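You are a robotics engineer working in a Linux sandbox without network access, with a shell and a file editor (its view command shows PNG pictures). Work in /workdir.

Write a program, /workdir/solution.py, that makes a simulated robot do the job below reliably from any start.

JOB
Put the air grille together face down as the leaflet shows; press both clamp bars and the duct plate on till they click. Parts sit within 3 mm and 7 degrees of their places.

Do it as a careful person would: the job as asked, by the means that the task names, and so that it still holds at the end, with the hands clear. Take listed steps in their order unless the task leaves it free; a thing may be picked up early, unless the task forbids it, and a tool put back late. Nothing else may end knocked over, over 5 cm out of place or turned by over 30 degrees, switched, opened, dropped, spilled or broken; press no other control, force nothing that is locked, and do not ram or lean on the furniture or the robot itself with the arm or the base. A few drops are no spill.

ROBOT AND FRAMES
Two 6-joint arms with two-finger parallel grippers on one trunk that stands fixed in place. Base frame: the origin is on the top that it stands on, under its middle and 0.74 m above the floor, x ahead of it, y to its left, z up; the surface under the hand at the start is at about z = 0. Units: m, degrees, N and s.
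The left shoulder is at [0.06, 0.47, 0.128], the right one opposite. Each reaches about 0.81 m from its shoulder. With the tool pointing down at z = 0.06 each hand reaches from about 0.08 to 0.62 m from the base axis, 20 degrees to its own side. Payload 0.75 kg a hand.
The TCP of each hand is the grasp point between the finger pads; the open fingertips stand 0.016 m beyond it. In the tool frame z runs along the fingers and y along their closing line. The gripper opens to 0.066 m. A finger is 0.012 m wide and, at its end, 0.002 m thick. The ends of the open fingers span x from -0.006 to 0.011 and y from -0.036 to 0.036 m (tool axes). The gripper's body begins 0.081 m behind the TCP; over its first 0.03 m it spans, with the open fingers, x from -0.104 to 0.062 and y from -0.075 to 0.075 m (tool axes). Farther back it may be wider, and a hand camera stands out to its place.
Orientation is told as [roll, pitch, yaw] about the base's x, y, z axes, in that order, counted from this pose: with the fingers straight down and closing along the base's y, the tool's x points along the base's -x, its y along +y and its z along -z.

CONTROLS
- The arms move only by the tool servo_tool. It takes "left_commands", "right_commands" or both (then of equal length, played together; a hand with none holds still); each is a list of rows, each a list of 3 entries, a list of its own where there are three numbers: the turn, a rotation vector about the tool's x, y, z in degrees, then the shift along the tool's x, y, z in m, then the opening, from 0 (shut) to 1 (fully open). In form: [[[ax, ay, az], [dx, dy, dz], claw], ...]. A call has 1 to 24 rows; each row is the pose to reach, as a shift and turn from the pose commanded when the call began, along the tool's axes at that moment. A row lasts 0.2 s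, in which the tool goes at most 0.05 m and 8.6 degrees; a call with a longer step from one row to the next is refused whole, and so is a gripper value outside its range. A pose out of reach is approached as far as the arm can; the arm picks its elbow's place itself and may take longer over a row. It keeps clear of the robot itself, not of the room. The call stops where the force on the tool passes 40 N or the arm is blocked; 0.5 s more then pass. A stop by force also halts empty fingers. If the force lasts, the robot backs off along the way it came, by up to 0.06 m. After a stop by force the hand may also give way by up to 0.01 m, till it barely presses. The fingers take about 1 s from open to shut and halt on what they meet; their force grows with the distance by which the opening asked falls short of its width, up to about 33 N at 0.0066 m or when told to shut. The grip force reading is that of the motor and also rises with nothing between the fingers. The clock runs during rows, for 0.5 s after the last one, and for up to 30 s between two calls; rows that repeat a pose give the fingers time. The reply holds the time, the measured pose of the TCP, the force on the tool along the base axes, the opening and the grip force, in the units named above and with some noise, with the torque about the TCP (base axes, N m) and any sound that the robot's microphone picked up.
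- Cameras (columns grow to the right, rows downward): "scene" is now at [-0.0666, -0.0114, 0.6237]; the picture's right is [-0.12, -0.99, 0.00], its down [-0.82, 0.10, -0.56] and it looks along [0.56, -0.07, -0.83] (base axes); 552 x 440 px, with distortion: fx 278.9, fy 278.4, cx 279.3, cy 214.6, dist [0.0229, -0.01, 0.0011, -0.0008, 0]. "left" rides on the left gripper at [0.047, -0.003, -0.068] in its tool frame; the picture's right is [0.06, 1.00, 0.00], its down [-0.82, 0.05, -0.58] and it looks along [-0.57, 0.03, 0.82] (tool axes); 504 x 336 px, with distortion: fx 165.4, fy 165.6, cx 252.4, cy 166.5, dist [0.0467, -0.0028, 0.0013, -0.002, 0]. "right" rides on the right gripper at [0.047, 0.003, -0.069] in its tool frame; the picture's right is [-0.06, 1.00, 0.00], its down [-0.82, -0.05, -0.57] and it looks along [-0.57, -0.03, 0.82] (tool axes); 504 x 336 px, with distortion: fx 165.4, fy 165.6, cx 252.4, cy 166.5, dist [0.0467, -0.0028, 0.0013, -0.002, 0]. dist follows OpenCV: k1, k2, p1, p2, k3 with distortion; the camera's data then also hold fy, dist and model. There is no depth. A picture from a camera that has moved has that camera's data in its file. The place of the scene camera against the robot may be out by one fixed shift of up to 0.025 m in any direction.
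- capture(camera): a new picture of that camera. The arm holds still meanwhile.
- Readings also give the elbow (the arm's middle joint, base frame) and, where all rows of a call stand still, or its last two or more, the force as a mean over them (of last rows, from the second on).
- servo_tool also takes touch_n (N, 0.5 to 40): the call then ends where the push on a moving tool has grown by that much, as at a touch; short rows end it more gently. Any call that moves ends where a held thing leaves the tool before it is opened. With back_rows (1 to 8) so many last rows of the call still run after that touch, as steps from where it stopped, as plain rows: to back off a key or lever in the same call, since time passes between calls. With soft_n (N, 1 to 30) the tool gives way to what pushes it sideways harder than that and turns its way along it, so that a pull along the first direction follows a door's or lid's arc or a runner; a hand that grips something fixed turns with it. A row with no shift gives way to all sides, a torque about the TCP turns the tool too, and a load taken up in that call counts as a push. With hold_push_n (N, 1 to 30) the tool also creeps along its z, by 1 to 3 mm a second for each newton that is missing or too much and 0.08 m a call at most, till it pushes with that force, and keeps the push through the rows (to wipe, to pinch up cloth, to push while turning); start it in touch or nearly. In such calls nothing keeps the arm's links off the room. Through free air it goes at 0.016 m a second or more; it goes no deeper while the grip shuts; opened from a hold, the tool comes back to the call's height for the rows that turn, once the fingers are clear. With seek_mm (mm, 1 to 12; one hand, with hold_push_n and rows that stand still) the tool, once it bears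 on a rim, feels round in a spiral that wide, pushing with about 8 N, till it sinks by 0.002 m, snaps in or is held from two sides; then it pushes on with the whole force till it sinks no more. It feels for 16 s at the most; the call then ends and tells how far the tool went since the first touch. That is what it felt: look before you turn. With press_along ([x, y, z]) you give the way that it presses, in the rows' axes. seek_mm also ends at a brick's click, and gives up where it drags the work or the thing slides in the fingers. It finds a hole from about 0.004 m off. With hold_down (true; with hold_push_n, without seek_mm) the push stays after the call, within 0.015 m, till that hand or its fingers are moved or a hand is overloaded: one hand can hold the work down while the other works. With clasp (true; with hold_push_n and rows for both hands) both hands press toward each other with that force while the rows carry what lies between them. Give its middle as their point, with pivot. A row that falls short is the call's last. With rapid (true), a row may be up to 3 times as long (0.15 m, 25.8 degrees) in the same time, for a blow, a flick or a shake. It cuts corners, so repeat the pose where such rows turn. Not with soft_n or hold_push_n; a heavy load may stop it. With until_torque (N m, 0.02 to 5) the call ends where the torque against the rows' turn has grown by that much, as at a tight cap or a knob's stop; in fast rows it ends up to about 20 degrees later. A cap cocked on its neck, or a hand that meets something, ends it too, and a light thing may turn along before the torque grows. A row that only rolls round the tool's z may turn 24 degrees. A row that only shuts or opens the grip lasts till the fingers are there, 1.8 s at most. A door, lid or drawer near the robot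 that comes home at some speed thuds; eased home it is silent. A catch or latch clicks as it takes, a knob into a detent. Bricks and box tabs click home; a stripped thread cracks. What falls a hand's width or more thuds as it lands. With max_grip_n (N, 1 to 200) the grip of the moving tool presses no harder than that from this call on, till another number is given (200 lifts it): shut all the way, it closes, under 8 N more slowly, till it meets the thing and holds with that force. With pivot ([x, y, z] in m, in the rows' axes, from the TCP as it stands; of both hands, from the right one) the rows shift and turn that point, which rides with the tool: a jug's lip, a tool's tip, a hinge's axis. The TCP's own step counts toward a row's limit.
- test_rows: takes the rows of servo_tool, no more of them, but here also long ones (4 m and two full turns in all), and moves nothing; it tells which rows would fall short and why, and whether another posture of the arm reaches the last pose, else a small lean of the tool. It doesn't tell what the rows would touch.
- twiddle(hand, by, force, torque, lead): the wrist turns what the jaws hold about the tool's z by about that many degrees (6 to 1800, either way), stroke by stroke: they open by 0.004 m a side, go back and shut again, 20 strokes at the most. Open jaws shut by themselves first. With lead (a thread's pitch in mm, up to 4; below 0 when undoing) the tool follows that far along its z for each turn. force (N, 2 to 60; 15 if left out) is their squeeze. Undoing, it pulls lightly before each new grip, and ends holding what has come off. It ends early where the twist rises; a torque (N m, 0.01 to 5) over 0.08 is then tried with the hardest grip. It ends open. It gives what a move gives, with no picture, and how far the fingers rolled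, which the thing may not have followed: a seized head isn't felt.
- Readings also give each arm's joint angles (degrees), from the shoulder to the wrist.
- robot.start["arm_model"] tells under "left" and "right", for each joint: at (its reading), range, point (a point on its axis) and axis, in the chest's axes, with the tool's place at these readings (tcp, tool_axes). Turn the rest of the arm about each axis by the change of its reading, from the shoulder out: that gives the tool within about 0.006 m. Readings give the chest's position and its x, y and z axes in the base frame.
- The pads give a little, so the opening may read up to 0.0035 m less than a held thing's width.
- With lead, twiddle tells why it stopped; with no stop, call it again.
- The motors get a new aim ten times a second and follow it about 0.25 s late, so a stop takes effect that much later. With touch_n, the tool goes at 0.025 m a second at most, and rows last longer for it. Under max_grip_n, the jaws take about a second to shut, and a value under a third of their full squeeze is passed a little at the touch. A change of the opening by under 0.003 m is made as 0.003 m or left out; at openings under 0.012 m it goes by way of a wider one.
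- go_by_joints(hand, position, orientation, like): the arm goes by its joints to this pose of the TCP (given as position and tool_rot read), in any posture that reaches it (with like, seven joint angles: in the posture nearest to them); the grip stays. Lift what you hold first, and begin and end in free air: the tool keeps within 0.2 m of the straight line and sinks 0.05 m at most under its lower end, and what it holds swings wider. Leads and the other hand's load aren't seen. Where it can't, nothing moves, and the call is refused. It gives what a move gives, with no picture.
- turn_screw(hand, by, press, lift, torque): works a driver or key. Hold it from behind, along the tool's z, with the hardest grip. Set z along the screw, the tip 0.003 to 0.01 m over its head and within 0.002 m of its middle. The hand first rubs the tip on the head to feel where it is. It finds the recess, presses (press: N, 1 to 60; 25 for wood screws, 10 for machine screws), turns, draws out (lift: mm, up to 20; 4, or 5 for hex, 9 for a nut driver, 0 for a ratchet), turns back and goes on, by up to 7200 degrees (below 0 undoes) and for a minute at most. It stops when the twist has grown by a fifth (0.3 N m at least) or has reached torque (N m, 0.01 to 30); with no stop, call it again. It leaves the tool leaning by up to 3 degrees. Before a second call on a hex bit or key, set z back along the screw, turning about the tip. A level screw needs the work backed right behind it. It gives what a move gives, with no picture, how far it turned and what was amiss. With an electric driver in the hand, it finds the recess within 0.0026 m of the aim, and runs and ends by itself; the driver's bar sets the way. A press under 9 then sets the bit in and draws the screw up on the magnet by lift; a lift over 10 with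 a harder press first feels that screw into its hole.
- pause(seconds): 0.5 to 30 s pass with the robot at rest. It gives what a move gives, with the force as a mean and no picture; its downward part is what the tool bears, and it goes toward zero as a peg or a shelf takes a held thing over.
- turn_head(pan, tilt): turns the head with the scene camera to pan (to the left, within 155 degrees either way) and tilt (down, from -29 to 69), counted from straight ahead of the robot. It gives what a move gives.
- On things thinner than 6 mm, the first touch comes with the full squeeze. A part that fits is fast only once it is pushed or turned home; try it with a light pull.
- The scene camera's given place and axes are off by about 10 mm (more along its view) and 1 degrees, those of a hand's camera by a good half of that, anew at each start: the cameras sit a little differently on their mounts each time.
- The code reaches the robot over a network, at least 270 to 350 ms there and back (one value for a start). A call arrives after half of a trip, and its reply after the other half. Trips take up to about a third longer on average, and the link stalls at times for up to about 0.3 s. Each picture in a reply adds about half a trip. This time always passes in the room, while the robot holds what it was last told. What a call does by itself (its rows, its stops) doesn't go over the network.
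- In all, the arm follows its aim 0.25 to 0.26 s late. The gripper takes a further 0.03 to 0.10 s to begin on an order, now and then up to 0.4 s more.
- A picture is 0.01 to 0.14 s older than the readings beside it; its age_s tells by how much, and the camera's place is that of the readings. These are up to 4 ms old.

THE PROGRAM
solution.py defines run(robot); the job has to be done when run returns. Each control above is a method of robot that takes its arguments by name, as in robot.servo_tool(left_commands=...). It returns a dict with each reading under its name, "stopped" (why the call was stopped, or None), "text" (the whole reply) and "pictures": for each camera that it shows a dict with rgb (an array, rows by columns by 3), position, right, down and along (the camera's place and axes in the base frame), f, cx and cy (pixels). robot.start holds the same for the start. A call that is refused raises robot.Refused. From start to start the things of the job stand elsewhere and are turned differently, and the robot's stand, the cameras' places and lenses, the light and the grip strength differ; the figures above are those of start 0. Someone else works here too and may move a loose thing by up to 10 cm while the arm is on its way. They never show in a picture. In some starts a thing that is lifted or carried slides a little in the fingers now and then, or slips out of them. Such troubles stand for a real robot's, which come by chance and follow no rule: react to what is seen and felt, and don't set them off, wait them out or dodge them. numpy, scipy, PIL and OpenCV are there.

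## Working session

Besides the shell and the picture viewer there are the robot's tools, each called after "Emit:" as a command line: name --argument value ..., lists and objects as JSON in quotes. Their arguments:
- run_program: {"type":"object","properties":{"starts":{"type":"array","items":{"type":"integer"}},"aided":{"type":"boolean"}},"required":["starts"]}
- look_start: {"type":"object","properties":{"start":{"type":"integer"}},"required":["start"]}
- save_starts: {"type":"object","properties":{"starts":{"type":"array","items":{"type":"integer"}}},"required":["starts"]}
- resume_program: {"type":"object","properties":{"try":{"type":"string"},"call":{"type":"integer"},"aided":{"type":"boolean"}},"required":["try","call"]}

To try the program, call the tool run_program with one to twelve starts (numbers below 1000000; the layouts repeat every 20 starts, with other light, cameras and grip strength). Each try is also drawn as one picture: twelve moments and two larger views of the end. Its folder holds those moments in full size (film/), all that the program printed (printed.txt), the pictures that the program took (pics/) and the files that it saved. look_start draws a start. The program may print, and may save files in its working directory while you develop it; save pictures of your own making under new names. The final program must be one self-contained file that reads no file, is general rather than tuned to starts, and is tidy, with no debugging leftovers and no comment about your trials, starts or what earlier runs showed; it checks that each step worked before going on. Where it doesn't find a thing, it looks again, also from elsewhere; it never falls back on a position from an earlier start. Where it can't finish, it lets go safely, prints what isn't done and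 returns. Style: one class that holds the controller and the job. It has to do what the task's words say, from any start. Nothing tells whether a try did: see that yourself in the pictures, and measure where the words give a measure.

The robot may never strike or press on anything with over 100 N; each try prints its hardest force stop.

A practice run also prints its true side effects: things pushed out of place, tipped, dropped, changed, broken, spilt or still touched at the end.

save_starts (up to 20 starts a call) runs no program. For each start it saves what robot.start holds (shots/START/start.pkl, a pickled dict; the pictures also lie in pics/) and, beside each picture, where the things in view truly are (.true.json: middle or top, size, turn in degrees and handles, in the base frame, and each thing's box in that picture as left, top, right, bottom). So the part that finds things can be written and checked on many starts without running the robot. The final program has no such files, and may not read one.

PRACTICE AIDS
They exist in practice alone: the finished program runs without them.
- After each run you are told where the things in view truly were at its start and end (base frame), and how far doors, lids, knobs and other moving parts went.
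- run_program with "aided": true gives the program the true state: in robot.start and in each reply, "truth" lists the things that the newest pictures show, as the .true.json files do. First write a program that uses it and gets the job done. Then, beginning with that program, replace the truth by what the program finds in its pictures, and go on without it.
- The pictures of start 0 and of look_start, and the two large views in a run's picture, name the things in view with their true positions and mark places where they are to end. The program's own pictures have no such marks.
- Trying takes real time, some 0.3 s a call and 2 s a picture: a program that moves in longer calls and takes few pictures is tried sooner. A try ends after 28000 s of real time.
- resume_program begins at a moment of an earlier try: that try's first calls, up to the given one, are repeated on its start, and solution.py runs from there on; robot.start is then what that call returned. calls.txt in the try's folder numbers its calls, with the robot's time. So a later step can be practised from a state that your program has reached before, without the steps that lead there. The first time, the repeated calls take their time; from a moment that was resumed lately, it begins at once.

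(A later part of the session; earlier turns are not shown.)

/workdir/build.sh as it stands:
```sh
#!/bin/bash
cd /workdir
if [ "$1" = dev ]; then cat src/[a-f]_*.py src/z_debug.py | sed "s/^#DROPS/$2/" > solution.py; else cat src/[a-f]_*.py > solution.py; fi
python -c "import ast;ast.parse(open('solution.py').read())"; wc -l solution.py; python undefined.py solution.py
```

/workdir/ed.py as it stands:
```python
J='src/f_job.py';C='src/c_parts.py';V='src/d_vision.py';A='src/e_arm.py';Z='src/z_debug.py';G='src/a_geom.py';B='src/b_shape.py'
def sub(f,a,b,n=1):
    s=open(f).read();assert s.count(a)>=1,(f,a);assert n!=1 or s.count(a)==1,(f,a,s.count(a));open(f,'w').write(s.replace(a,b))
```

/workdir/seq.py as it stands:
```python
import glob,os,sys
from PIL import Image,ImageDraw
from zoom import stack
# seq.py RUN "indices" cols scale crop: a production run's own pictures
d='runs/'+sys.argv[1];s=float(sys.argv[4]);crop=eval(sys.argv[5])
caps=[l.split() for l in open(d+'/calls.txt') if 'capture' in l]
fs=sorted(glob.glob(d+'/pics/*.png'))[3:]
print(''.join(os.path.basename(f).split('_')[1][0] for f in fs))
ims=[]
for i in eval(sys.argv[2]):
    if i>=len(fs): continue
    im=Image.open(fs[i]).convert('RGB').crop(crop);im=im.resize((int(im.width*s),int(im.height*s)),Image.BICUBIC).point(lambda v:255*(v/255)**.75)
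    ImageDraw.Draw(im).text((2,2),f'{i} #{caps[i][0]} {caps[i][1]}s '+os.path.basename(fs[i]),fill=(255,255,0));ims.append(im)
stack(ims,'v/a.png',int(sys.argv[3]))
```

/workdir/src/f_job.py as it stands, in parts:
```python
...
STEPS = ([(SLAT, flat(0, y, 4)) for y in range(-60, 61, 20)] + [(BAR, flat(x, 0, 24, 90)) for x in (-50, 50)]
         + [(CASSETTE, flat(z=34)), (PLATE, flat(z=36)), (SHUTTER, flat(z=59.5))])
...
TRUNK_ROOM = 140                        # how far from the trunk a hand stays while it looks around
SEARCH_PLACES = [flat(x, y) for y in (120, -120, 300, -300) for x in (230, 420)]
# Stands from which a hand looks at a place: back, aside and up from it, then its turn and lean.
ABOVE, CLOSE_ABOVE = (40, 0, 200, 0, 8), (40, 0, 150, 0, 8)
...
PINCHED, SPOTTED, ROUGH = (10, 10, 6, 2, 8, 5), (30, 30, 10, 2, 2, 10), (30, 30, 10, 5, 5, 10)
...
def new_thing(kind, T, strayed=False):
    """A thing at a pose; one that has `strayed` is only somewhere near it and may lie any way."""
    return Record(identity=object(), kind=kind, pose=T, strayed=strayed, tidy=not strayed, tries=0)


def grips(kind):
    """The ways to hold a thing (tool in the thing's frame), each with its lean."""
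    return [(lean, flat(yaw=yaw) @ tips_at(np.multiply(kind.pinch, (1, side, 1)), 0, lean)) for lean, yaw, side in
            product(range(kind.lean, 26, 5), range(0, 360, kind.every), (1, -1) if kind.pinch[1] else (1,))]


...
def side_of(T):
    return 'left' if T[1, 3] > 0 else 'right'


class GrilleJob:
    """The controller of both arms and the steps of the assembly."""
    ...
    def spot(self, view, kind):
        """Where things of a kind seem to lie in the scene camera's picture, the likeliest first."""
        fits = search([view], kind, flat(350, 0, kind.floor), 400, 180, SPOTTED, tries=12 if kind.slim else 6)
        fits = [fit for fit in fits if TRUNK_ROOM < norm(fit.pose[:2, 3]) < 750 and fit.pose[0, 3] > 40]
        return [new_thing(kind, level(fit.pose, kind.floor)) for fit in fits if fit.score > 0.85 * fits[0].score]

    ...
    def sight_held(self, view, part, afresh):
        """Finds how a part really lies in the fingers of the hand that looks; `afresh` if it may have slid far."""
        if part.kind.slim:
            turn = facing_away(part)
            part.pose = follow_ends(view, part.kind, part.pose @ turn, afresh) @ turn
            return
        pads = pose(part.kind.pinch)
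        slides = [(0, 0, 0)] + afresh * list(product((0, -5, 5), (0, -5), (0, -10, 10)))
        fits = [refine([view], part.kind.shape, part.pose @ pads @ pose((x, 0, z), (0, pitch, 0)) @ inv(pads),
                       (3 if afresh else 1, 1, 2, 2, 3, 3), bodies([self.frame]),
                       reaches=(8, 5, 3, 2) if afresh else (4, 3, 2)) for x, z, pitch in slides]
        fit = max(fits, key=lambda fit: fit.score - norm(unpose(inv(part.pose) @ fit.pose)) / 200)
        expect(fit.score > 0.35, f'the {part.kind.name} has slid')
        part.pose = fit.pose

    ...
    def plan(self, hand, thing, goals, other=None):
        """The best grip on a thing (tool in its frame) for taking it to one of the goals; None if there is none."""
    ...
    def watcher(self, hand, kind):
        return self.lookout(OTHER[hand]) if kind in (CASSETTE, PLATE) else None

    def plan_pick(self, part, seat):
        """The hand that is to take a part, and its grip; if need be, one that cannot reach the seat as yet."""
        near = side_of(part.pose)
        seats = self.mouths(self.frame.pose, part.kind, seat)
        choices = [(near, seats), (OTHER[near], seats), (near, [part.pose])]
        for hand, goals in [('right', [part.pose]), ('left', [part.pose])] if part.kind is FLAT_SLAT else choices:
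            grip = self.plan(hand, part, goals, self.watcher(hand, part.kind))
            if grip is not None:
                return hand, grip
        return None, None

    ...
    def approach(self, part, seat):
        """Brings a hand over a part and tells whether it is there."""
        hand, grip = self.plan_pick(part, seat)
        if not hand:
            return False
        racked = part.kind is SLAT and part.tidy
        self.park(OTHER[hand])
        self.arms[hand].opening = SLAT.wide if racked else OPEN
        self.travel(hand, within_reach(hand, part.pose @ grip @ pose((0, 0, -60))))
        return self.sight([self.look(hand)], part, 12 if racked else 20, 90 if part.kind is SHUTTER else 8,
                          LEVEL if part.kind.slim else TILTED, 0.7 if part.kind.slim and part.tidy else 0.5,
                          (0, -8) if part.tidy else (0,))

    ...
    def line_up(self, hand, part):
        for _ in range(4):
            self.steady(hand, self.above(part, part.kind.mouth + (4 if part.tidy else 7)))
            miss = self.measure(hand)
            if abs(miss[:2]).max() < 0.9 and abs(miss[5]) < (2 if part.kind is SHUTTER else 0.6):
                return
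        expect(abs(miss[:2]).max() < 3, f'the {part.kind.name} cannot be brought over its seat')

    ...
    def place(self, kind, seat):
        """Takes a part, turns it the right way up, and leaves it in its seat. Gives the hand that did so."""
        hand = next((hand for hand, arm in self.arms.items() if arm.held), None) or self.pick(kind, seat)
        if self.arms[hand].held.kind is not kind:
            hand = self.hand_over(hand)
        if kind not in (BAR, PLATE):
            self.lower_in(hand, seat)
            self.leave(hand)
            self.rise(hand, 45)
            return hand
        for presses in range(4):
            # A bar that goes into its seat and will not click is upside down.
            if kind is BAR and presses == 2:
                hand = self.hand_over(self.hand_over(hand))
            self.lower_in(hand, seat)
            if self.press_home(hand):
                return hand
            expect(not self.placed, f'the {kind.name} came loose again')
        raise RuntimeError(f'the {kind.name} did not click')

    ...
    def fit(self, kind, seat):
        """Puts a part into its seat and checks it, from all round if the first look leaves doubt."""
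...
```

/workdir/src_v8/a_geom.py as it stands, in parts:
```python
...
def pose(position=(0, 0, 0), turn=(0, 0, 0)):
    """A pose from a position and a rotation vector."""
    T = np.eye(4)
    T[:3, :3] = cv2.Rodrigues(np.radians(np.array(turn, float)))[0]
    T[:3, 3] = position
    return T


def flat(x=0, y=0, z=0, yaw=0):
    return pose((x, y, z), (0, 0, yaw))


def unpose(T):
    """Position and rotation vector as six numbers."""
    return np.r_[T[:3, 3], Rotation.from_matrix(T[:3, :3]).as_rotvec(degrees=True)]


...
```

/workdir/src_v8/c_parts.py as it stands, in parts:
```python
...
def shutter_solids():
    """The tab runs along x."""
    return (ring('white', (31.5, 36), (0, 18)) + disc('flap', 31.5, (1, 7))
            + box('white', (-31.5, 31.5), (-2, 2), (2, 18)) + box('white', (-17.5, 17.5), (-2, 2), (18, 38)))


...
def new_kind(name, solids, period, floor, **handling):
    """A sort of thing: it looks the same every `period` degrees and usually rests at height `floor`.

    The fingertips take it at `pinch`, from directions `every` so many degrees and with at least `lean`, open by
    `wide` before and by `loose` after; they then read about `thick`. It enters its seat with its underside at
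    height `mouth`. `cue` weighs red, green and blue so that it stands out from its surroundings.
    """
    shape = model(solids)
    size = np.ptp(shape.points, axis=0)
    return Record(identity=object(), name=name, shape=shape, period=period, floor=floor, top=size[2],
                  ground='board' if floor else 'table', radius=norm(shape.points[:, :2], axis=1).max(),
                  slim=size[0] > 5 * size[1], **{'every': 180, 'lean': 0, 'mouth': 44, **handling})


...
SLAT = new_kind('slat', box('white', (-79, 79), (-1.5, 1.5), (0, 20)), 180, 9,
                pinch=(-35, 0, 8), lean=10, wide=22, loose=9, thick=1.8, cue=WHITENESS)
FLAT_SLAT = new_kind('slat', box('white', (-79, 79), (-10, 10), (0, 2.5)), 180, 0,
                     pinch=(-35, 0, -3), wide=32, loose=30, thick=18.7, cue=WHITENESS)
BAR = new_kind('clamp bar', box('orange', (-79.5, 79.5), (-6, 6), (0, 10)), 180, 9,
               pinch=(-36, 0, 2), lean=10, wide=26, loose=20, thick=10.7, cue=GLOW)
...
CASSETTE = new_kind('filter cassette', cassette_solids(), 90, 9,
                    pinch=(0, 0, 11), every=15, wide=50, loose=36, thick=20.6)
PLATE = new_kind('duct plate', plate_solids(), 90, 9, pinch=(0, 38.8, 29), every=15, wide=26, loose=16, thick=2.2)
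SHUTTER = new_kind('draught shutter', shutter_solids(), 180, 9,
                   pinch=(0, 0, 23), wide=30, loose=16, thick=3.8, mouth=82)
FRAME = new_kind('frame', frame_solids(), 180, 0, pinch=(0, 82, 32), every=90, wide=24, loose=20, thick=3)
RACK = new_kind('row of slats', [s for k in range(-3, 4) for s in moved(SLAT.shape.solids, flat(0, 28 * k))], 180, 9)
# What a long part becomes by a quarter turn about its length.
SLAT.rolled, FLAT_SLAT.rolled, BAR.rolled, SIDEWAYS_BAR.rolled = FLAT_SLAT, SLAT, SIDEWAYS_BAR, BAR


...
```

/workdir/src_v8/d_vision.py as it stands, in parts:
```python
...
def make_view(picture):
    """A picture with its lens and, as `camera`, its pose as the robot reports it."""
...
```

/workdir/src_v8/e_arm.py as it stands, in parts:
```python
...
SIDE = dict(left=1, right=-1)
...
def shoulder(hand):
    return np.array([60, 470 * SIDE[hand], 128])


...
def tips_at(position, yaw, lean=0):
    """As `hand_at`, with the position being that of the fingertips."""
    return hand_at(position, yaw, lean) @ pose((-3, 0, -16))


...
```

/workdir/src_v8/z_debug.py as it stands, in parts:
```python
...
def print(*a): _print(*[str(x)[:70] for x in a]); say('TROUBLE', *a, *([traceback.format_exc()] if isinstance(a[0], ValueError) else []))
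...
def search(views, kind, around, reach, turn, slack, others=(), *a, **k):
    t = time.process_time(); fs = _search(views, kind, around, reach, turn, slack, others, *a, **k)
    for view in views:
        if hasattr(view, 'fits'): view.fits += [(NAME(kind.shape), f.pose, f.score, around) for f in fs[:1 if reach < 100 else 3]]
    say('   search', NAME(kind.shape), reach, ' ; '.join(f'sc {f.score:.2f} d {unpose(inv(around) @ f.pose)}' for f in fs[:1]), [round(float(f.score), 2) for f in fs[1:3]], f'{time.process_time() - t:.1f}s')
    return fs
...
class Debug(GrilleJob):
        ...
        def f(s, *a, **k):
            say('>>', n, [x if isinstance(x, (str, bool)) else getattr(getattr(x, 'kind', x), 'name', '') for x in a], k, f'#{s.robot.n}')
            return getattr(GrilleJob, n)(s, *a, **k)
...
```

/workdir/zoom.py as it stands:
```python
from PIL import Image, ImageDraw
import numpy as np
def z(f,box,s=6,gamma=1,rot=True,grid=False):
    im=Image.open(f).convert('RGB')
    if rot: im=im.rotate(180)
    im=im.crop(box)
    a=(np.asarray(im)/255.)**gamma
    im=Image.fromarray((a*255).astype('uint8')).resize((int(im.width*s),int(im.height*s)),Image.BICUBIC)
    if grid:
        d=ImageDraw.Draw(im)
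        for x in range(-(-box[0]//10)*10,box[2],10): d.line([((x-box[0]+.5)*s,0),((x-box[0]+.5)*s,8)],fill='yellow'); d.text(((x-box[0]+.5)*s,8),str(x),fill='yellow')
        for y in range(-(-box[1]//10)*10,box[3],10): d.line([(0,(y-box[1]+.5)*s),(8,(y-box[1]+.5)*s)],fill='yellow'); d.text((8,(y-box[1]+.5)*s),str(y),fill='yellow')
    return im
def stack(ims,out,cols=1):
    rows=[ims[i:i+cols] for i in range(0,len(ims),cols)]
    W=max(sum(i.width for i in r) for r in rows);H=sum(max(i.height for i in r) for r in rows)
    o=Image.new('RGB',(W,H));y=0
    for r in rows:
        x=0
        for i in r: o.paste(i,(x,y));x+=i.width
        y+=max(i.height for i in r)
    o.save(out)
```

```bash
cd /workdir && python seq.py 036_start403 "range(0,0)" 1 1 "(0,0,504,336)" 2>&1 | head -1; grep capture runs/036_start403/calls.txt | awk '{print NR-1":"$1}' | tr '\n' ' ' | cut -c1-1800; ls runs/036_start403/pics | head -12
```

```text
srrrrllllllllllllllllllllllllllllllllllllllllllllllllllllllllllllllllllllllrrllllrrrlllllrlllllllslllllllllrrrrrrllllllllllrrrrrrlslllllllllrrrrrrllllllrrrrrrlslllllllllrrrrrrllllllrrrrrrlslllllllllrrrrrrrrrrllllllrrrrrrlslllllllllsllllllllllllllllllllslllllllllsllllllllllllllllslllllllllll
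0:5 1:7 2:9 3:11 4:13 5:16 6:18 7:20 8:22 9:24 10:26 11:33 12:39 13:41 14:44 15:48 16:50 17:52 18:60 19:66 20:69 21:71 22:75 23:79 24:81 25:83 26:91 27:97 28:100 29:102 30:107 31:111 32:113 33:115 34:123 35:126 36:128 37:132 38:136 39:138 40:140 41:146 42:152 43:154 44:160 45:164 46:166 47:168 48:175 49:177 50:179 51:182 52:186 53:188 54:190 55:196 56:202 57:204 58:208 59:212 60:214 61:216 62:223 63:227 64:229 65:231 66:247 67:249 68:251 69:258 70:263 71:267 72:269 73:271 74:285 75:288 76:290 77:295 78:297 79:303 80:306 81:310 82:313 83:315 84:321 85:323 86:328 87:334 88:337 89:348 90:351 91:353 92:355 93:357 94:359 95:361 96:363 97:365 98:367 99:369 100:371 101:373 102:375 103:377 104:379 105:381 106:383 107:386 108:388 109:390 110:392 111:394 112:396 113:399 114:401 115:403 116:405 117:407 118:409 119:411 120:413 121:415 122:417 123:420 124:422 125:424 126:426 127:428 128:430 129:436 130:438 131:440 132:442 133:444 134:446 135:448 136:450 137:452 138:454 139:456 140:459 141:461 142:463 143:465 144:467 145:469 146:472 147:474 148:476 149:478 150:480 151:482 152:485 153:487 154:489 155:491 156:493 157:495 158:501 159:503 160:505 161:507 162:509 163:511 164:513 165:515 166:517 167:519 168:521 169:524 170:526 171:528 172:530 173:532 174:534 175:537 176:539 177:541 178:543 179:545 180:547 181:550 182:552 183:554 184:556 185:558 186:560 187:566 188:568 189:570 190:572 191:574 192:576 193:578 194:580 195:582 196:584 197:586 198:589 199:591 200:593 201:595 202:597 203:599 204:601 205:603 206:605 207:607 208:610 209:612 210:614 211:616 212:618 213:620 214:623 215:625 216:627 217:629 218:631 219:633 220:639 221:641 222:643 223:645 224:647 225:649 226:651 227:662 228:665 229:667 230:669 231:671 232:673 233:675 234:677 235:679 236:681 237:683 238:685 239:687 240:689 241:691 242:6
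000_left.json
000_left.png
000_right.json
000_right.png
000_scene.json
000_scene.png
006_scene.json
006_scene.png
009_right.json
009_right.png
012_right.json
012_right.png
```

```bash
cd /workdir && python seq.py 036_start403 "[0,88,89,90,91,92,93,94,95,96,97,98]" 4 0.75 "(0,0,504,336)" >/dev/null; cp v/a.png v/b.png; python seq.py 036_start403 "range(222,238)" 4 0.75 "(0,0,504,336)" >/dev/null
```

```text
(no output)
```

View /workdir/v/b.png

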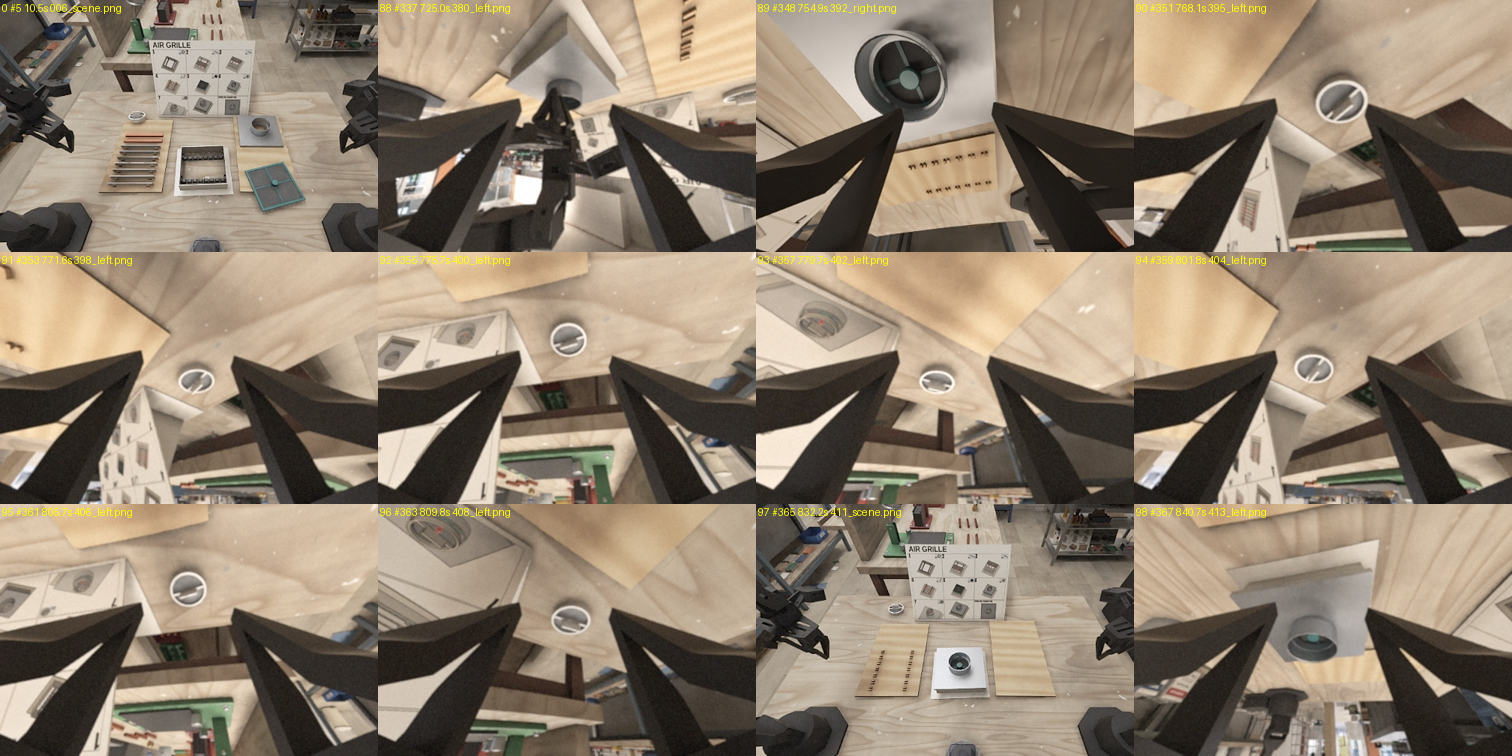

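View /workdir/v/a.png

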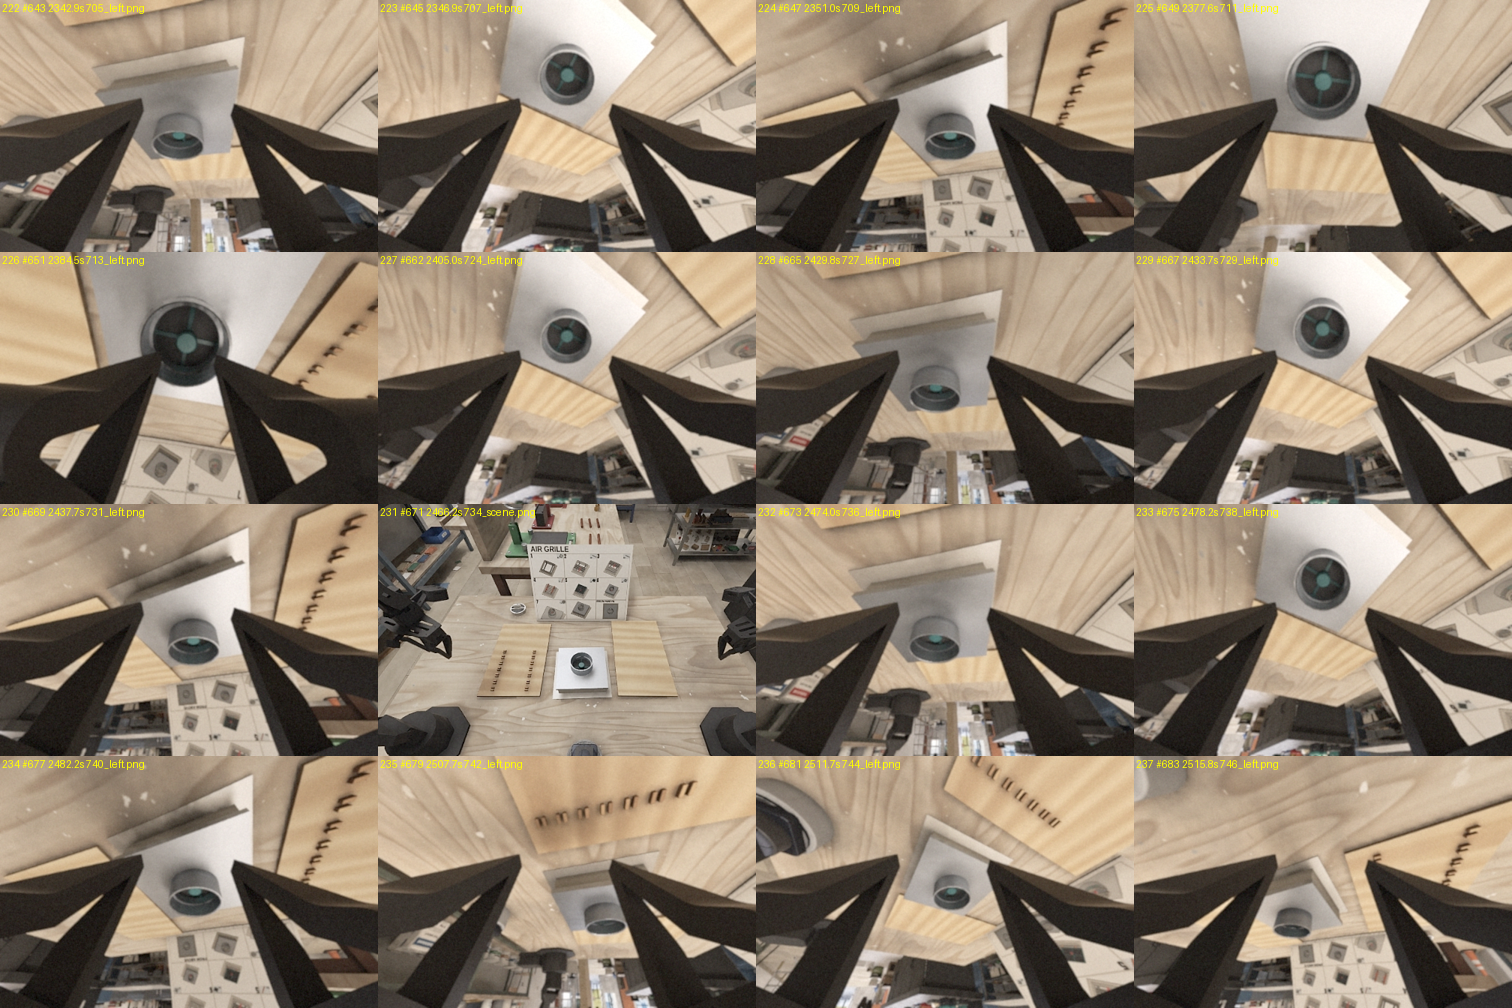

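```bash
cd /workdir && cat src/z_debug.py | head -120; cat runs/036_start403/pics/411_scene.json; ls *.py
```

```text
# ---- development only
import pickle, time, traceback, os
np.set_printoptions(precision=1, suppress=True, linewidth=200)
LOG = open('dev.txt', 'w'); SHOTS = []; NSHOT = [0]; T0 = time.time(); SHOTFILE = open('shots.pk', 'wb')
def tilt_of(T): return np.degrees(np.arccos(np.clip(T[2, 2], -1, 1)))
DROPS = {}; MODE = ''; DONE = set()
#DROPS
_print = print
def say(*a): _print(*a, file=LOG, flush=True)
def print(*a): _print(*[str(x)[:70] for x in a]); say('TROUBLE', *a, *([traceback.format_exc()] if isinstance(a[0], ValueError) else []))
_search = search
def flush(keep=0):
    while len(SHOTS) > keep: pickle.dump(SHOTS.pop(0), SHOTFILE); SHOTFILE.flush()
def NAME(shape): return next((n for n, k in globals().items() if isinstance(k, Record) and getattr(k, 'shape', None) is shape), 'FRAME')
def search(views, kind, around, reach, turn, slack, others=(), *a, **k):
    t = time.process_time(); fs = _search(views, kind, around, reach, turn, slack, others, *a, **k)
    for view in views:
        if hasattr(view, 'fits'): view.fits += [(NAME(kind.shape), f.pose, f.score, around) for f in fs[:1 if reach < 100 else 3]]
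    say('   search', NAME(kind.shape), reach, ' ; '.join(f'sc {f.score:.2f} d {unpose(inv(around) @ f.pose)}' for f in fs[:1]), [round(float(f.score), 2) for f in fs[1:3]], f'{time.process_time() - t:.1f}s')
    return fs
class Spy:
    def __init__(s, robot): s.r = robot; s.start = robot.start; s.Refused = robot.Refused; s.n = 0; s.truth = None
    def __getattr__(s, name):
        def call(**k):
            r = getattr(s.r, name)(**k); s.n += 1
            if r.get('truth'): s.truth = r['truth']
            extra = [l for l in r['text'].split('\n') if not re.match(r'(time|left_|right_|chest|head pan|left joints|right joints|.*stops so far)', l)]
            if name != 'capture' and (extra or r['stopped']): say(f'  #{s.n} {name} !!', extra or r['stopped'], {a: b for a, b in k.items() if a.endswith('_n')})
            return r
        return call
class Debug(GrilleJob):
    def look(s, camera):
        flush(3)
        raw = {}
        r0 = s.robot
        class Tap:
            def capture(_, camera): raw.update(r0.capture(camera=camera)); return raw
        s.robot = Tap()
        try: v = super().look(camera)
        finally: s.robot = r0
        v.fits = []
        SHOTS.append(dict(call=r0.n, cam=camera, pic=raw['pictures'][camera], camera=v.camera, fits=v.fits, truth=raw.get('truth'),
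                          frame=s.frame and s.frame.pose, fitted=[(NAME(q.kind.shape), q.seat) for q in s.fitted], loose=[(NAME(q.kind.shape), q.pose, q.strayed) for q in s.loose],
                          held={h: (NAME(a.held.kind.shape), a.held.in_hand) for h, a in s.arms.items() if a.held},
                          tools={h: s.tool(h) for h in SIDE}, mounts={h: a.mount for h, a in s.arms.items()}, widths={h: a.width for h, a in s.arms.items()}))
        say(f'  look {NSHOT[0]} {camera} #{r0.n} t={s.reply["time"]} real={time.time()-T0:.0f}'); NSHOT[0] += 1
        return v
    def tr(s, name, near):
        L = [t for t in s.robot.truth or [] if t['name'].endswith(name)]
        if L:
            t = min(L, key=lambda t: norm(np.array(t['centre']) * 1000 - near[:3, 3] - (0, 0, 8)))
            return flat(*np.array(t['centre'][:2]) * 1000, t['centre'][2] * 1000 - t['size'][2] * 500, t['yaw'] + 90 * ('bar' in name)), t['tilt']
    def sight_held(s, view, p, afresh):
        a = p.pose
        try: super().sight_held(view, p, afresh)
        finally: view.fits.append((NAME(p.kind.shape), p.pose, 1, a)); say('   held d', unpose(inv(a) @ p.pose))
    def rel(s, p):
        a, b = s.tr('frame', s.frame.pose), s.tr(p.kind.name, p.pose)
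        if a and b:
            F = a[0] @ flat(yaw=180 * round((yaw_of(s.frame.pose) - yaw_of(a[0])) / 180)); u = unpose(inv(p.seat) @ inv(F) @ b[0]); return f'truth {u[:3]} yaw {wrap(u[5], p.kind.period):.0f} tilt {b[1]}'
    def measure(s, hand, afresh=False):
        m = super().measure(hand, afresh)
        say('   MEASURE', m, s.rel(s.arms[hand].held), 'F', s.reply[hand + '_wrist_force'])
        return m
    def confirm(s, views):
        p = s.placed; r = super().confirm(views); say('   CHECK', p.kind.name, s.off_seat(p), s.rel(p), r); return r
    def calibrate(s, hand, thing):
        r = super().calibrate(hand, thing); say('offsets', hand, s.arms[hand].offsets, r); return r
    def grasp(s, hand, thing, grip, *a, **k):
        say('PLAN', hand, NAME(thing.kind.shape), len(s.fitted), 'lean', round(180 - tilt_of(grip)), 'at', unpose(thing.pose), 'tidy', thing.tidy)
        return super().grasp(hand, thing, grip, *a, **k)
    def grip(s, hand, opening):
        try: super().grip(hand, opening)
        finally: say(f'  grip {hand} {opening} -> {s.arms[hand].width:.1f} #{s.robot.n}', s.reply[hand + '_finger_force'])
    def press(s, hand, *a, **k):
        A = s.tool(hand); r = super().press(hand, *a, **k); say('  pressed', s.tool(hand)[:3, 3] - A[:3, 3], s.reply[hand + '_wrist_force']); return r
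    def hunt(s, part):
        r = GrilleJob.hunt(s, part); c = apply(part.pose, (0, 0, part.kind.top / 2))
        L = [t for t in s.robot.truth or [] if t['name'].endswith(part.kind.name)]
        t = L and min(L, key=lambda t: norm(np.array(t['centre']) * 1000 - c))
        say('>> HUNT', r, NAME(part.kind.shape), c, f'yaw {yaw_of(part.pose):.0f} tilt {tilt_of(part.pose):.0f}', t and f"truth {np.array(t['centre']) * 1000} yaw {t['yaw']} tilt {t['tilt']}")
        return r
    def drop(s, hand, seat):
        """open the fingers somewhere on the way to the seat"""
        p = s.arms[hand].held; rng = np.random.default_rng(int(abs(s.robot.start['left_position'][0]) * 1e4) + len(s.fitted) + s.robot.n)
        p.seat = min((seat @ flat(yaw=y) for y in range(0, 360, p.kind.period)), key=lambda S: s.strain(hand, within_reach(hand, s.frame.pose @ raised(S, 50) @ inv(p.in_hand))) if 1 else 0)
        goal = within_reach(hand, s.above(p, p.kind.mouth + 25)); start = s.tool(hand); start[2, 3] = goal[2, 3]
        u = rng.uniform(0.15, 1); J = s.joints_for(hand, within_reach(hand, start)) * (1 - u) + u * s.joints_for(hand, goal)
        s.park(OTHER[hand]); s.travel(hand, tool_pose(hand, J), goal[2, 3]); say('DROP', round(u, 2), unpose(p.pose))
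        s.arms[hand].opening = p.kind.thick + 12; s.arms[hand].held = None
        s.send(hand, [s.arms[hand].aim] * 3); s.loose.insert(0, new_thing(p.kind, p.pose, strayed=True)); s.rise(hand, 40)
    def bring_over(s, hand, seat):
        if DROPS.get(len(s.fitted)):
            DROPS[len(s.fitted)] -= 1; s.drop(hand, seat); raise RuntimeError('dropped on purpose')
        super().bring_over(hand, seat)
        p = s.arms[hand].held
        if MODE == 'inject' and len(s.fitted) not in DONE:
            DONE.add(len(s.fitted)); n = len(s.fitted)
            if n in (1, 4, 7, 8):
                e = {1: -3.5, 4: 3.5, 7: -3, 8: 3 if int(abs(s.robot.start['left_position'][0]) * 1e4) % 2 else -3}[n]
                t = facing_away(p); p.in_hand = p.in_hand @ t @ flat(-e) @ t; say('INJECT true offset away from camera', e)
            if n == 11:
                k = int(abs(s.robot.start['left_position'][0]) * 1e4) % 3
                s.steady(hand, pose(((0, 0, 0), (6, 0, 0), (12, 4, 0))[k]) @ s.above(p, 88)); say('DROP over collar', k)
                s.arms[hand].opening = p.kind.thick + 12; s.arms[hand].held = None
                s.send(hand, [s.arms[hand].aim] * 3); s.loose.insert(0, new_thing(p.kind, p.pose, strayed=True)); s.rise(hand, 40)
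                raise RuntimeError('dropped on purpose')
    def collect(s):
        s.stand_clear(); s.get_bearings(); k = int(abs(s.robot.start['left_position'][0]) * 1e4) % 4
        for kind, seat in STEPS[:k]: s.persist(partial(s.fit, kind, seat), 2)
        for kind, seat in STEPS[k:k + 3] + STEPS[7:8] + STEPS[9:11]:
            try:
                strays = [p for p in s.loose if p.strayed]; s.loose = [p for p in s.loose if not p.strayed]
                hand = s.pick(kind, seat); s.drop(hand, seat); lead = s.loose[0]
                say('VIEWS', NSHOT[0], NAME(kind.shape)); s.look_all_round(level(lead.pose, 0))
            except RuntimeError as t:
                print(t); s.free_hands(True)
for _n in ('hand_over', 'put_back', 'free_hands', 'find_frame'):
{"position": [-0.0663, 0.0004, 0.6233], "right": [0.004, -1.0, 0.0], "down": [-0.8279, -0.0033, -0.5609], "along": [0.5609, 0.0022, -0.8279], "f": 240.6, "cx": 279.3, "cy": 214.6, "fy": 240.1, "dist": [0.0229, -0.01, 0.0011, -0.0008, 0], "model": "radial", "age_s": 0.034}bias.py
c1.py
c2.py
c3.py
c4.py
c5.py
chk.py
ctx.py
dev.py
e1.py
e2.py
e3.py
e4.py
e5.py
ed.py
ev.py
ev2.py
explore_body.py
fl.py
geo.py
h0.py
h1.py
h2.py
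h3.py
h4.py
h5.py
hd.py
inside.py
j1.py
j2.py
j3.py
j4.py
k0.py
k1.py
k2.py
k2f.py
kin.py
lay.py
lg.py
lib0.py
m1.py
m2.py
m3.py
m4.py
m5.py
m6.py
m7.py
m8.py
mont.py
pm.py
seq.py
sh.py
shp.py
slips.py
solution.py
solution_v7_prod.py
t1.py
t10.py
t11.py
t2.py
t3.py
t4.py
t5.py
t6.py
t7.py
t8.py
t9.py
t_new.py
tr.py
u1.py
u2.py
u3.py
u4.py
undefined.py
x_collect.py
x_fine.py
x_press.py
z1.py
zoom.py
```

```bash
cd /workdir && sed -n '120,$p' src/z_debug.py; cat > w1.py <<'E'
import json,sys,glob,importlib.util
import numpy as np
from PIL import Image
exec(''.join(open(f).read() for f in sorted(glob.glob('src/[a-f]_*.py'))))
np.set_printoptions(precision=1,suppress=True,linewidth=200)
def load(f):
    p=json.load(open(f+'.json')); p['rgb']=np.array(Image.open(f+'.png').convert('RGB')); return make_view(p)
if __name__=='__main__':
    v=load('runs/036_start403/pics/411_scene')
    for tries in (6,12):
      for z in (9,0):
        fits=search([v],SHUTTER,flat(350,0,z),400,180,SPOTTED,tries=tries)
        print(tries,z,[(unpose(f.pose)[[0,1,2,5]].round().tolist(),round(float(f.score),2)) for f in fits])
    j=GrilleJob.__new__(GrilleJob); j.arms={h:Record(offsets=np.zeros(6)) for h in SIDE}; j.loose=[]; j.frame=new_thing(FRAME,flat(299,14,0,2))
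    print(j.plan_pick(new_thing(SHUTTER,flat(657,331,0,98)),STEPS[-1][1]))
E
python w1.py
```

```text
for _n in ('hand_over', 'put_back', 'free_hands', 'find_frame'):
    def _wrap(n):
        def f(s, *a, **k):
            say('>>', n, [x if isinstance(x, (str, bool)) else getattr(getattr(x, 'kind', x), 'name', '') for x in a], k, f'#{s.robot.n}')
            return getattr(GrilleJob, n)(s, *a, **k)
        return f
    setattr(Debug, _n, _wrap(_n))
def run(robot):
    try: job = Debug(Spy(robot)); job.collect() if MODE == 'collect' else job.run()
    except Exception:
        say(traceback.format_exc()); print(traceback.format_exc().splitlines()[-1][:200])
    finally:
        flush()
6 9 [([676.0, 351.0, 18.0, -78.0], 0.63), ([678.0, 352.0, 17.0, 78.0], 0.61), ([672.0, 349.0, 21.0, 61.0], 0.6), ([675.0, 351.0, 19.0, -14.0], 0.59), ([676.0, 351.0, 18.0, -44.0], 0.57), ([675.0, 350.0, 19.0, 28.0], 0.56)]
6 0 [([684.0, 354.0, 12.0, 75.0], 0.58), ([683.0, 354.0, 12.0, -64.0], 0.57), ([683.0, 354.0, 12.0, -15.0], 0.57), ([682.0, 354.0, 13.0, 28.0], 0.53)]
12 9 [([676.0, 351.0, 18.0, -78.0], 0.63), ([678.0, 352.0, 17.0, 78.0], 0.61), ([672.0, 349.0, 21.0, -62.0], 0.6), ([672.0, 349.0, 21.0, 61.0], 0.6), ([675.0, 351.0, 19.0, -14.0], 0.59), ([676.0, 351.0, 18.0, -44.0], 0.57), ([675.0, 350.0, 19.0, 28.0], 0.56), ([347.0, 22.0, 9.0, -53.0], 0.39), ([347.0, 22.0, 9.0, 34.0], 0.36), ([-3.0, -6.0, 12.0, -12.0], 0.29), ([676.0, -106.0, 11.0, 49.0], 0.24)]
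12 0 [([682.0, 354.0, 13.0, 78.0], 0.59), ([683.0, 354.0, 12.0, -64.0], 0.57), ([683.0, 354.0, 12.0, -15.0], 0.57), ([682.0, 354.0, 13.0, 28.0], 0.53), ([351.0, 22.0, 3.0, -43.0], 0.38), ([351.0, 22.0, 2.0, 49.0], 0.37), ([-3.0, -6.0, 6.0, -12.0], 0.29), ([689.0, -109.0, 0.0, 35.0], 0.23)]
(None, None)
```

```bash
cd /workdir && cat ed.py && python - <<'E'
from ed import *
C='src/c_parts.py'; J='src/f_job.py'
sub(C,'''    The fingertips take it at `pinch`, from directions `every` so many degrees and with at least `lean`, open by
    `wide` before and by `loose` after; they then read about `thick`. It enters its seat with its underside at
    height `mouth`. `cue` weighs red, green and blue so that it stands out from its surroundings.
''','''    The fingertips take it at `pinch`, from the direction `first` and `every` so many degrees on, with at least
    `lean`, open by `wide` before and by `loose` after; they then read about `thick`. It enters its seat with its
    underside at height `mouth`. `cue` weighs red, green and blue so that it stands out from its surroundings.
''')
sub(C,"**{'every': 180, 'lean': 0, 'mouth': 44, **handling})","**{'first': 0, 'every': 180, 'lean': 0, 'mouth': 44, **handling})")
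sub(C,'''                   pinch=(0, 0, 23), wide=30, loose=16, thick=3.8, mouth=82)
''','''                   pinch=(0, 0, 23), wide=30, loose=16, thick=3.8, mouth=82)
# Taken by the ends of its tab, a shutter that lies crosswise to the arm can be reached from farther away.
ENDWISE_SHUTTER = new_kind('draught shutter', shutter_solids(), 180, 9,
                           pinch=(0, 0, 23), first=90, wide=52, loose=46, thick=33.7, mouth=82)
SHUTTERS = SHUTTER, ENDWISE_SHUTTER
''')
sub(J,'''    return [(lean, flat(yaw=yaw) @ tips_at(np.multiply(kind.pinch, (1, side, 1)), 0, lean)) for lean, yaw, side in
            product(range(kind.lean, 26, 5), range(0, 360, kind.every), (1, -1) if kind.pinch[1] else (1,))]
''','''    ways = product(range(kind.lean, 26, 5), range(kind.first, 360, kind.every), (1, -1) if kind.pinch[1] else (1,))
    return [(lean, flat(yaw=yaw) @ tips_at(np.multiply(kind.pinch, (1, side, 1)), 0, lean)) for lean, yaw, side in ways]
''')
sub(J,'''        fits = search([view], kind, flat(350, 0, kind.floor), 400, 180, SPOTTED, tries=12 if kind.slim else 6)
        fits = [fit for fit in fits if TRUNK_ROOM < norm(fit.pose[:2, 3]) < 750 and fit.pose[0, 3] > 40]
''','''        fits = search([view], kind, flat(350, 0, kind.floor), 400, 180, SPOTTED, tries=12 if kind.radius < 90 else 6)
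        fits = [fit for fit in fits if norm(fit.pose[:2, 3]) > TRUNK_ROOM and fit.pose[0, 3] > 40
                and norm(fit.pose[:2, 3] - shoulder(side_of(fit.pose))[:2]) < FARTHEST]
''')
sub(J,'''SEARCH_PLACES = [flat(x, y) for y in (120, -120, 300, -300) for x in (230, 420)]
''','''FARTHEST = 730                          # how far from a shoulder a part of the job may seem to lie
SEARCH_PLACES = [flat(x, y) for x, y in [*product((230, 420), (120, -120, 300, -300)), (600, 330), (600, -330)]]
''')
sub(J,"        pads = pose(part.kind.pinch)\n","        pads = flat(*part.kind.pinch, part.kind.first)\n")
sub(J,'''        for hand, goals in [('right', [part.pose]), ('left', [part.pose])] if part.kind is FLAT_SLAT else choices:
            grip = self.plan(hand, part, goals, self.watcher(hand, part.kind))
''','''        if part.kind is FLAT_SLAT:
            choices = [('right', [part.pose]), ('left', [part.pose])]
        for kind, (hand, goals) in product(SHUTTERS if part.kind in SHUTTERS else [part.kind], choices):
            part.kind = kind
            grip = self.plan(hand, part, goals, self.watcher(hand, kind))
''')
sub(J,"90 if part.kind is SHUTTER else 8","90 if part.kind in SHUTTERS else 8")
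sub(J,"(2 if part.kind is SHUTTER else 0.6)","(2 if part.kind in SHUTTERS else 0.6)")
sub(J,"        if self.arms[hand].held.kind is not kind:\n","        if kind.slim and self.arms[hand].held.kind is not kind:\n")
sub('src/z_debug.py',"_print = print\n","if MODE == 'endwise': SHUTTERS = SHUTTERS[::-1]\n_print = print\n")
E
./build.sh dev && python w1.py && cat > w2.py <<'E'
from w1 import *
j=GrilleJob.__new__(GrilleJob); j.arms={h:Record(offsets=np.zeros(6)) for h in SIDE}; j.loose=[]; j.frame=new_thing(FRAME,flat(299,14,0,2))
print([ (k.name,round(k.radius)) for k in (SLAT,BAR,CASSETTE,PLATE,SHUTTER,FRAME,RACK)])
for r in (580,600,620,630,640,650,660):
    row=''
    for yaw in range(0,180,10):
        p=new_thing(SHUTTER,flat(60+r*np.cos(-.25),470+r*np.sin(-.25),0,yaw))
        h,g=j.plan_pick(p,STEPS[-1][1]); row+=' -- ' if not h else f"{'n' if p.kind is SHUTTER else 'e'}{round(np.degrees(np.arccos(-g[2,2]))):2d} "
    print(r,row)
E
python w2.py; cat lay.py | head -30
```

```text
J='src/f_job.py';C='src/c_parts.py';V='src/d_vision.py';A='src/e_arm.py';Z='src/z_debug.py';G='src/a_geom.py';B='src/b_shape.py'
def sub(f,a,b,n=1):
    s=open(f).read();assert s.count(a)>=1,(f,a);assert n!=1 or s.count(a)==1,(f,a,s.count(a));open(f,'w').write(s.replace(a,b))
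1604 solution.py
undefined []
no attr [] unused methods [] unused globals [] long []
6 9 [([676.0, 351.0, 18.0, -78.0], 0.63), ([678.0, 352.0, 17.0, 78.0], 0.61), ([672.0, 349.0, 21.0, 61.0], 0.6), ([675.0, 351.0, 19.0, -14.0], 0.59), ([676.0, 351.0, 18.0, -44.0], 0.57), ([675.0, 350.0, 19.0, 28.0], 0.56)]
6 0 [([684.0, 354.0, 12.0, 75.0], 0.58), ([683.0, 354.0, 12.0, -64.0], 0.57), ([683.0, 354.0, 12.0, -15.0], 0.57), ([682.0, 354.0, 13.0, 28.0], 0.53)]
12 9 [([676.0, 351.0, 18.0, -78.0], 0.63), ([678.0, 352.0, 17.0, 78.0], 0.61), ([672.0, 349.0, 21.0, -62.0], 0.6), ([672.0, 349.0, 21.0, 61.0], 0.6), ([675.0, 351.0, 19.0, -14.0], 0.59), ([676.0, 351.0, 18.0, -44.0], 0.57), ([675.0, 350.0, 19.0, 28.0], 0.56), ([347.0, 22.0, 9.0, -53.0], 0.39), ([347.0, 22.0, 9.0, 34.0], 0.36), ([-3.0, -6.0, 12.0, -12.0], 0.29), ([676.0, -106.0, 11.0, 49.0], 0.24)]
12 0 [([682.0, 354.0, 13.0, 78.0], 0.59), ([683.0, 354.0, 12.0, -64.0], 0.57), ([683.0, 354.0, 12.0, -15.0], 0.57), ([682.0, 354.0, 13.0, 28.0], 0.53), ([351.0, 22.0, 3.0, -43.0], 0.38), ([351.0, 22.0, 2.0, 49.0], 0.37), ([-3.0, -6.0, 6.0, -12.0], 0.29), ([689.0, -109.0, 0.0, 35.0], 0.23)]
('left', array([[ 0. ,  1. , -0. ,  0. ],
       [ 0.9, -0. , -0.3,  2.7],
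       [-0.3,  0. , -0.9, 39.1],
       [ 0. ,  0. ,  0. ,  1. ]]))
[('slat', 79), ('clamp bar', 80), ('filter cassette', 112), ('duct plate', 125), ('draught shutter', 36), ('frame', 148), ('row of slats', 116)]
580 n10 n15 n15 n15 n15 n10 n10 n25 e10 n10 n 5 n 5 n10 n10 n10 n10 n10 n10 
600 n15 n15 n20 n15 n15 n20 e15 e15 e15 e15 n20 n15 n15 n15 n15 n15 n15 n15 
620 n20 n20 n25 n20 n25 e20 e20 e20 e20 e20 e20 n25 n20 n25 n20 n20 n20 n20 
630 n25 n25 n25 n25 e25 e25 e25 e20 e20 e25 e25 e25 n25 n25 n25 n25 n20 n20 
640 n25 n25 n25  -- e25 e25 e25 e25 e25 e25 e25 e25  -- n25 n25 n25 n25 n25 
650 n25 n25  --  --  -- e25 e25 e25 e25 e25 e25  --  --  -- n25 n25 n25 n25 
660 n25  --  --  --  --  -- e25 e25 e25 e25  --  --  --  --  -- n25 n25 n25 
import json,numpy as np,pickle
from lib0 import *
for s in range(20):
    th=json.load(open(f'shots/{s}/pics/000_scene.true.json'))['things']
    g=lambda n:[t for t in th if t['name']==n]
    F=g('grille frame')[0];c=np.array(F['centre'][:2]);y=F['yaw']
    a=np.radians(y);X=np.array([np.cos(a),np.sin(a)]);Y=np.array([-X[1],X[0]])
    L=np.array([.06,.47]);Rr=np.array([.06,-.47])
    if X@(L-c)<0:X=-X
    if Y@(L-c)<0:Y=-Y
    sl=max(np.linalg.norm(c+X*.033+Y*k-L) for k in(-.06,.06))
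    ba=max(np.linalg.norm(c+Y*.033+X*k-L) for k in(-.05,.05))
    S=sorted(g('grille slat'),key=lambda t:t['centre'][0])
    d=lambda t,P:np.linalg.norm(np.array(t['centre'][:2])-P)
    f=lambda n,P:' '.join('(%.3f %.3f y%d t%d r%.2f)'%(*t['centre'][:2],t['yaw'],t['tilt'],d(t,P)) for t in g(n))
    print(s,'F',c,y,'L%.3f R%.3f slat %.3f bar %.3f'%(d(F,L),d(F,Rr),sl,ba),'| slat0',S[0]['centre'][:2],S[0]['yaw'],'r%.3f'%np.linalg.norm(np.array(S[0]['centre'][:2])+[0,.033]-L),'bars',f('clamp bar',L),'sh',f('draught shutter',L),'cas',f('filter cassette',Rr),'pl',f('duct plate',Rr))
st=pickle.load(open('shots/0/start.pkl','rb'));print(st['arm_model']['left'])
for s in range(20):
    st=pickle.load(open(f'shots/{s}/start.pkl','rb'));o=[]
    for h in('left','right'):
        R=rpy2R(st[h+'_tool_rot']);p=st['pictures'][h]
        o+=[np.round(R.T@(np.array(p['position'])-st[h+'_position'])*1000,1),np.round(R.T@p['along'],3),p['f'],p['cx'],p['cy']]
    print(s,*o)
```

```bash
cd /workdir && python - <<'E'
from ed import *
sub(C,'''    The fingertips take it at `pinch`, from the direction `first` and `every` so many degrees on, with at least
    `lean`, open by `wide` before and by `loose` after; they then read about `thick`. It enters its seat with its
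    underside at height `mouth`. `cue` weighs red, green and blue so that it stands out from its surroundings.
''','''    The fingertips take it at `pinch`, from the direction `first` and `every` so many degrees on, with a `lean`
    between two limits, open by `wide` before and by `loose` after; they then read about `thick`. It enters its seat
    with its underside at height `mouth`. `cue` weighs red, green and blue to make it stand out from its surroundings.
''')
sub(C,"'lean': 0, 'mouth'","'lean': (0, 30), 'mouth'")
sub(C,"lean=10,","lean=(10, 30),",3)
sub(C,"first=90, wide=52","first=90, lean=(0, 40), wide=52")
sub(J,"product(range(kind.lean, 26, 5),","product(range(*kind.lean, 5),")
E
./build.sh dev "MODE = 'endwise'" && python w2.py
```

```text
1604 solution.py
undefined []
no attr [] unused methods [] unused globals [] long []
[('slat', 79), ('clamp bar', 80), ('filter cassette', 112), ('duct plate', 125), ('draught shutter', 36), ('frame', 148), ('row of slats', 116)]
580 n10 n15 n15 n15 n15 n10 n10 n25 e10 n10 n 5 n 5 n10 n10 n10 n10 n10 n10 
600 n15 n15 n20 n15 n15 n20 e15 e15 e15 e15 n20 n15 n15 n15 n15 n15 n15 n15 
620 n20 n20 n25 n20 n25 e20 e20 e20 e20 e20 e20 n25 n20 n25 n20 n20 n20 n20 
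630 n25 n25 n25 n25 e25 e25 e25 e20 e20 e25 e25 e25 n25 n25 n25 n25 n20 n20 
640 n25 n25 n25 e30 e25 e25 e25 e25 e25 e25 e25 e30 e30 n25 n25 n25 n25 n25 
650 n25 n25  -- e35 e30 e30 e30 e30 e30 e30 e30 e30 e30  -- n25 n25 n25 n25 
660 n25  --  --  -- e30 e35 e30 e30 e30 e30 e35 e30 e35  --  -- n25 n25 n25 
```

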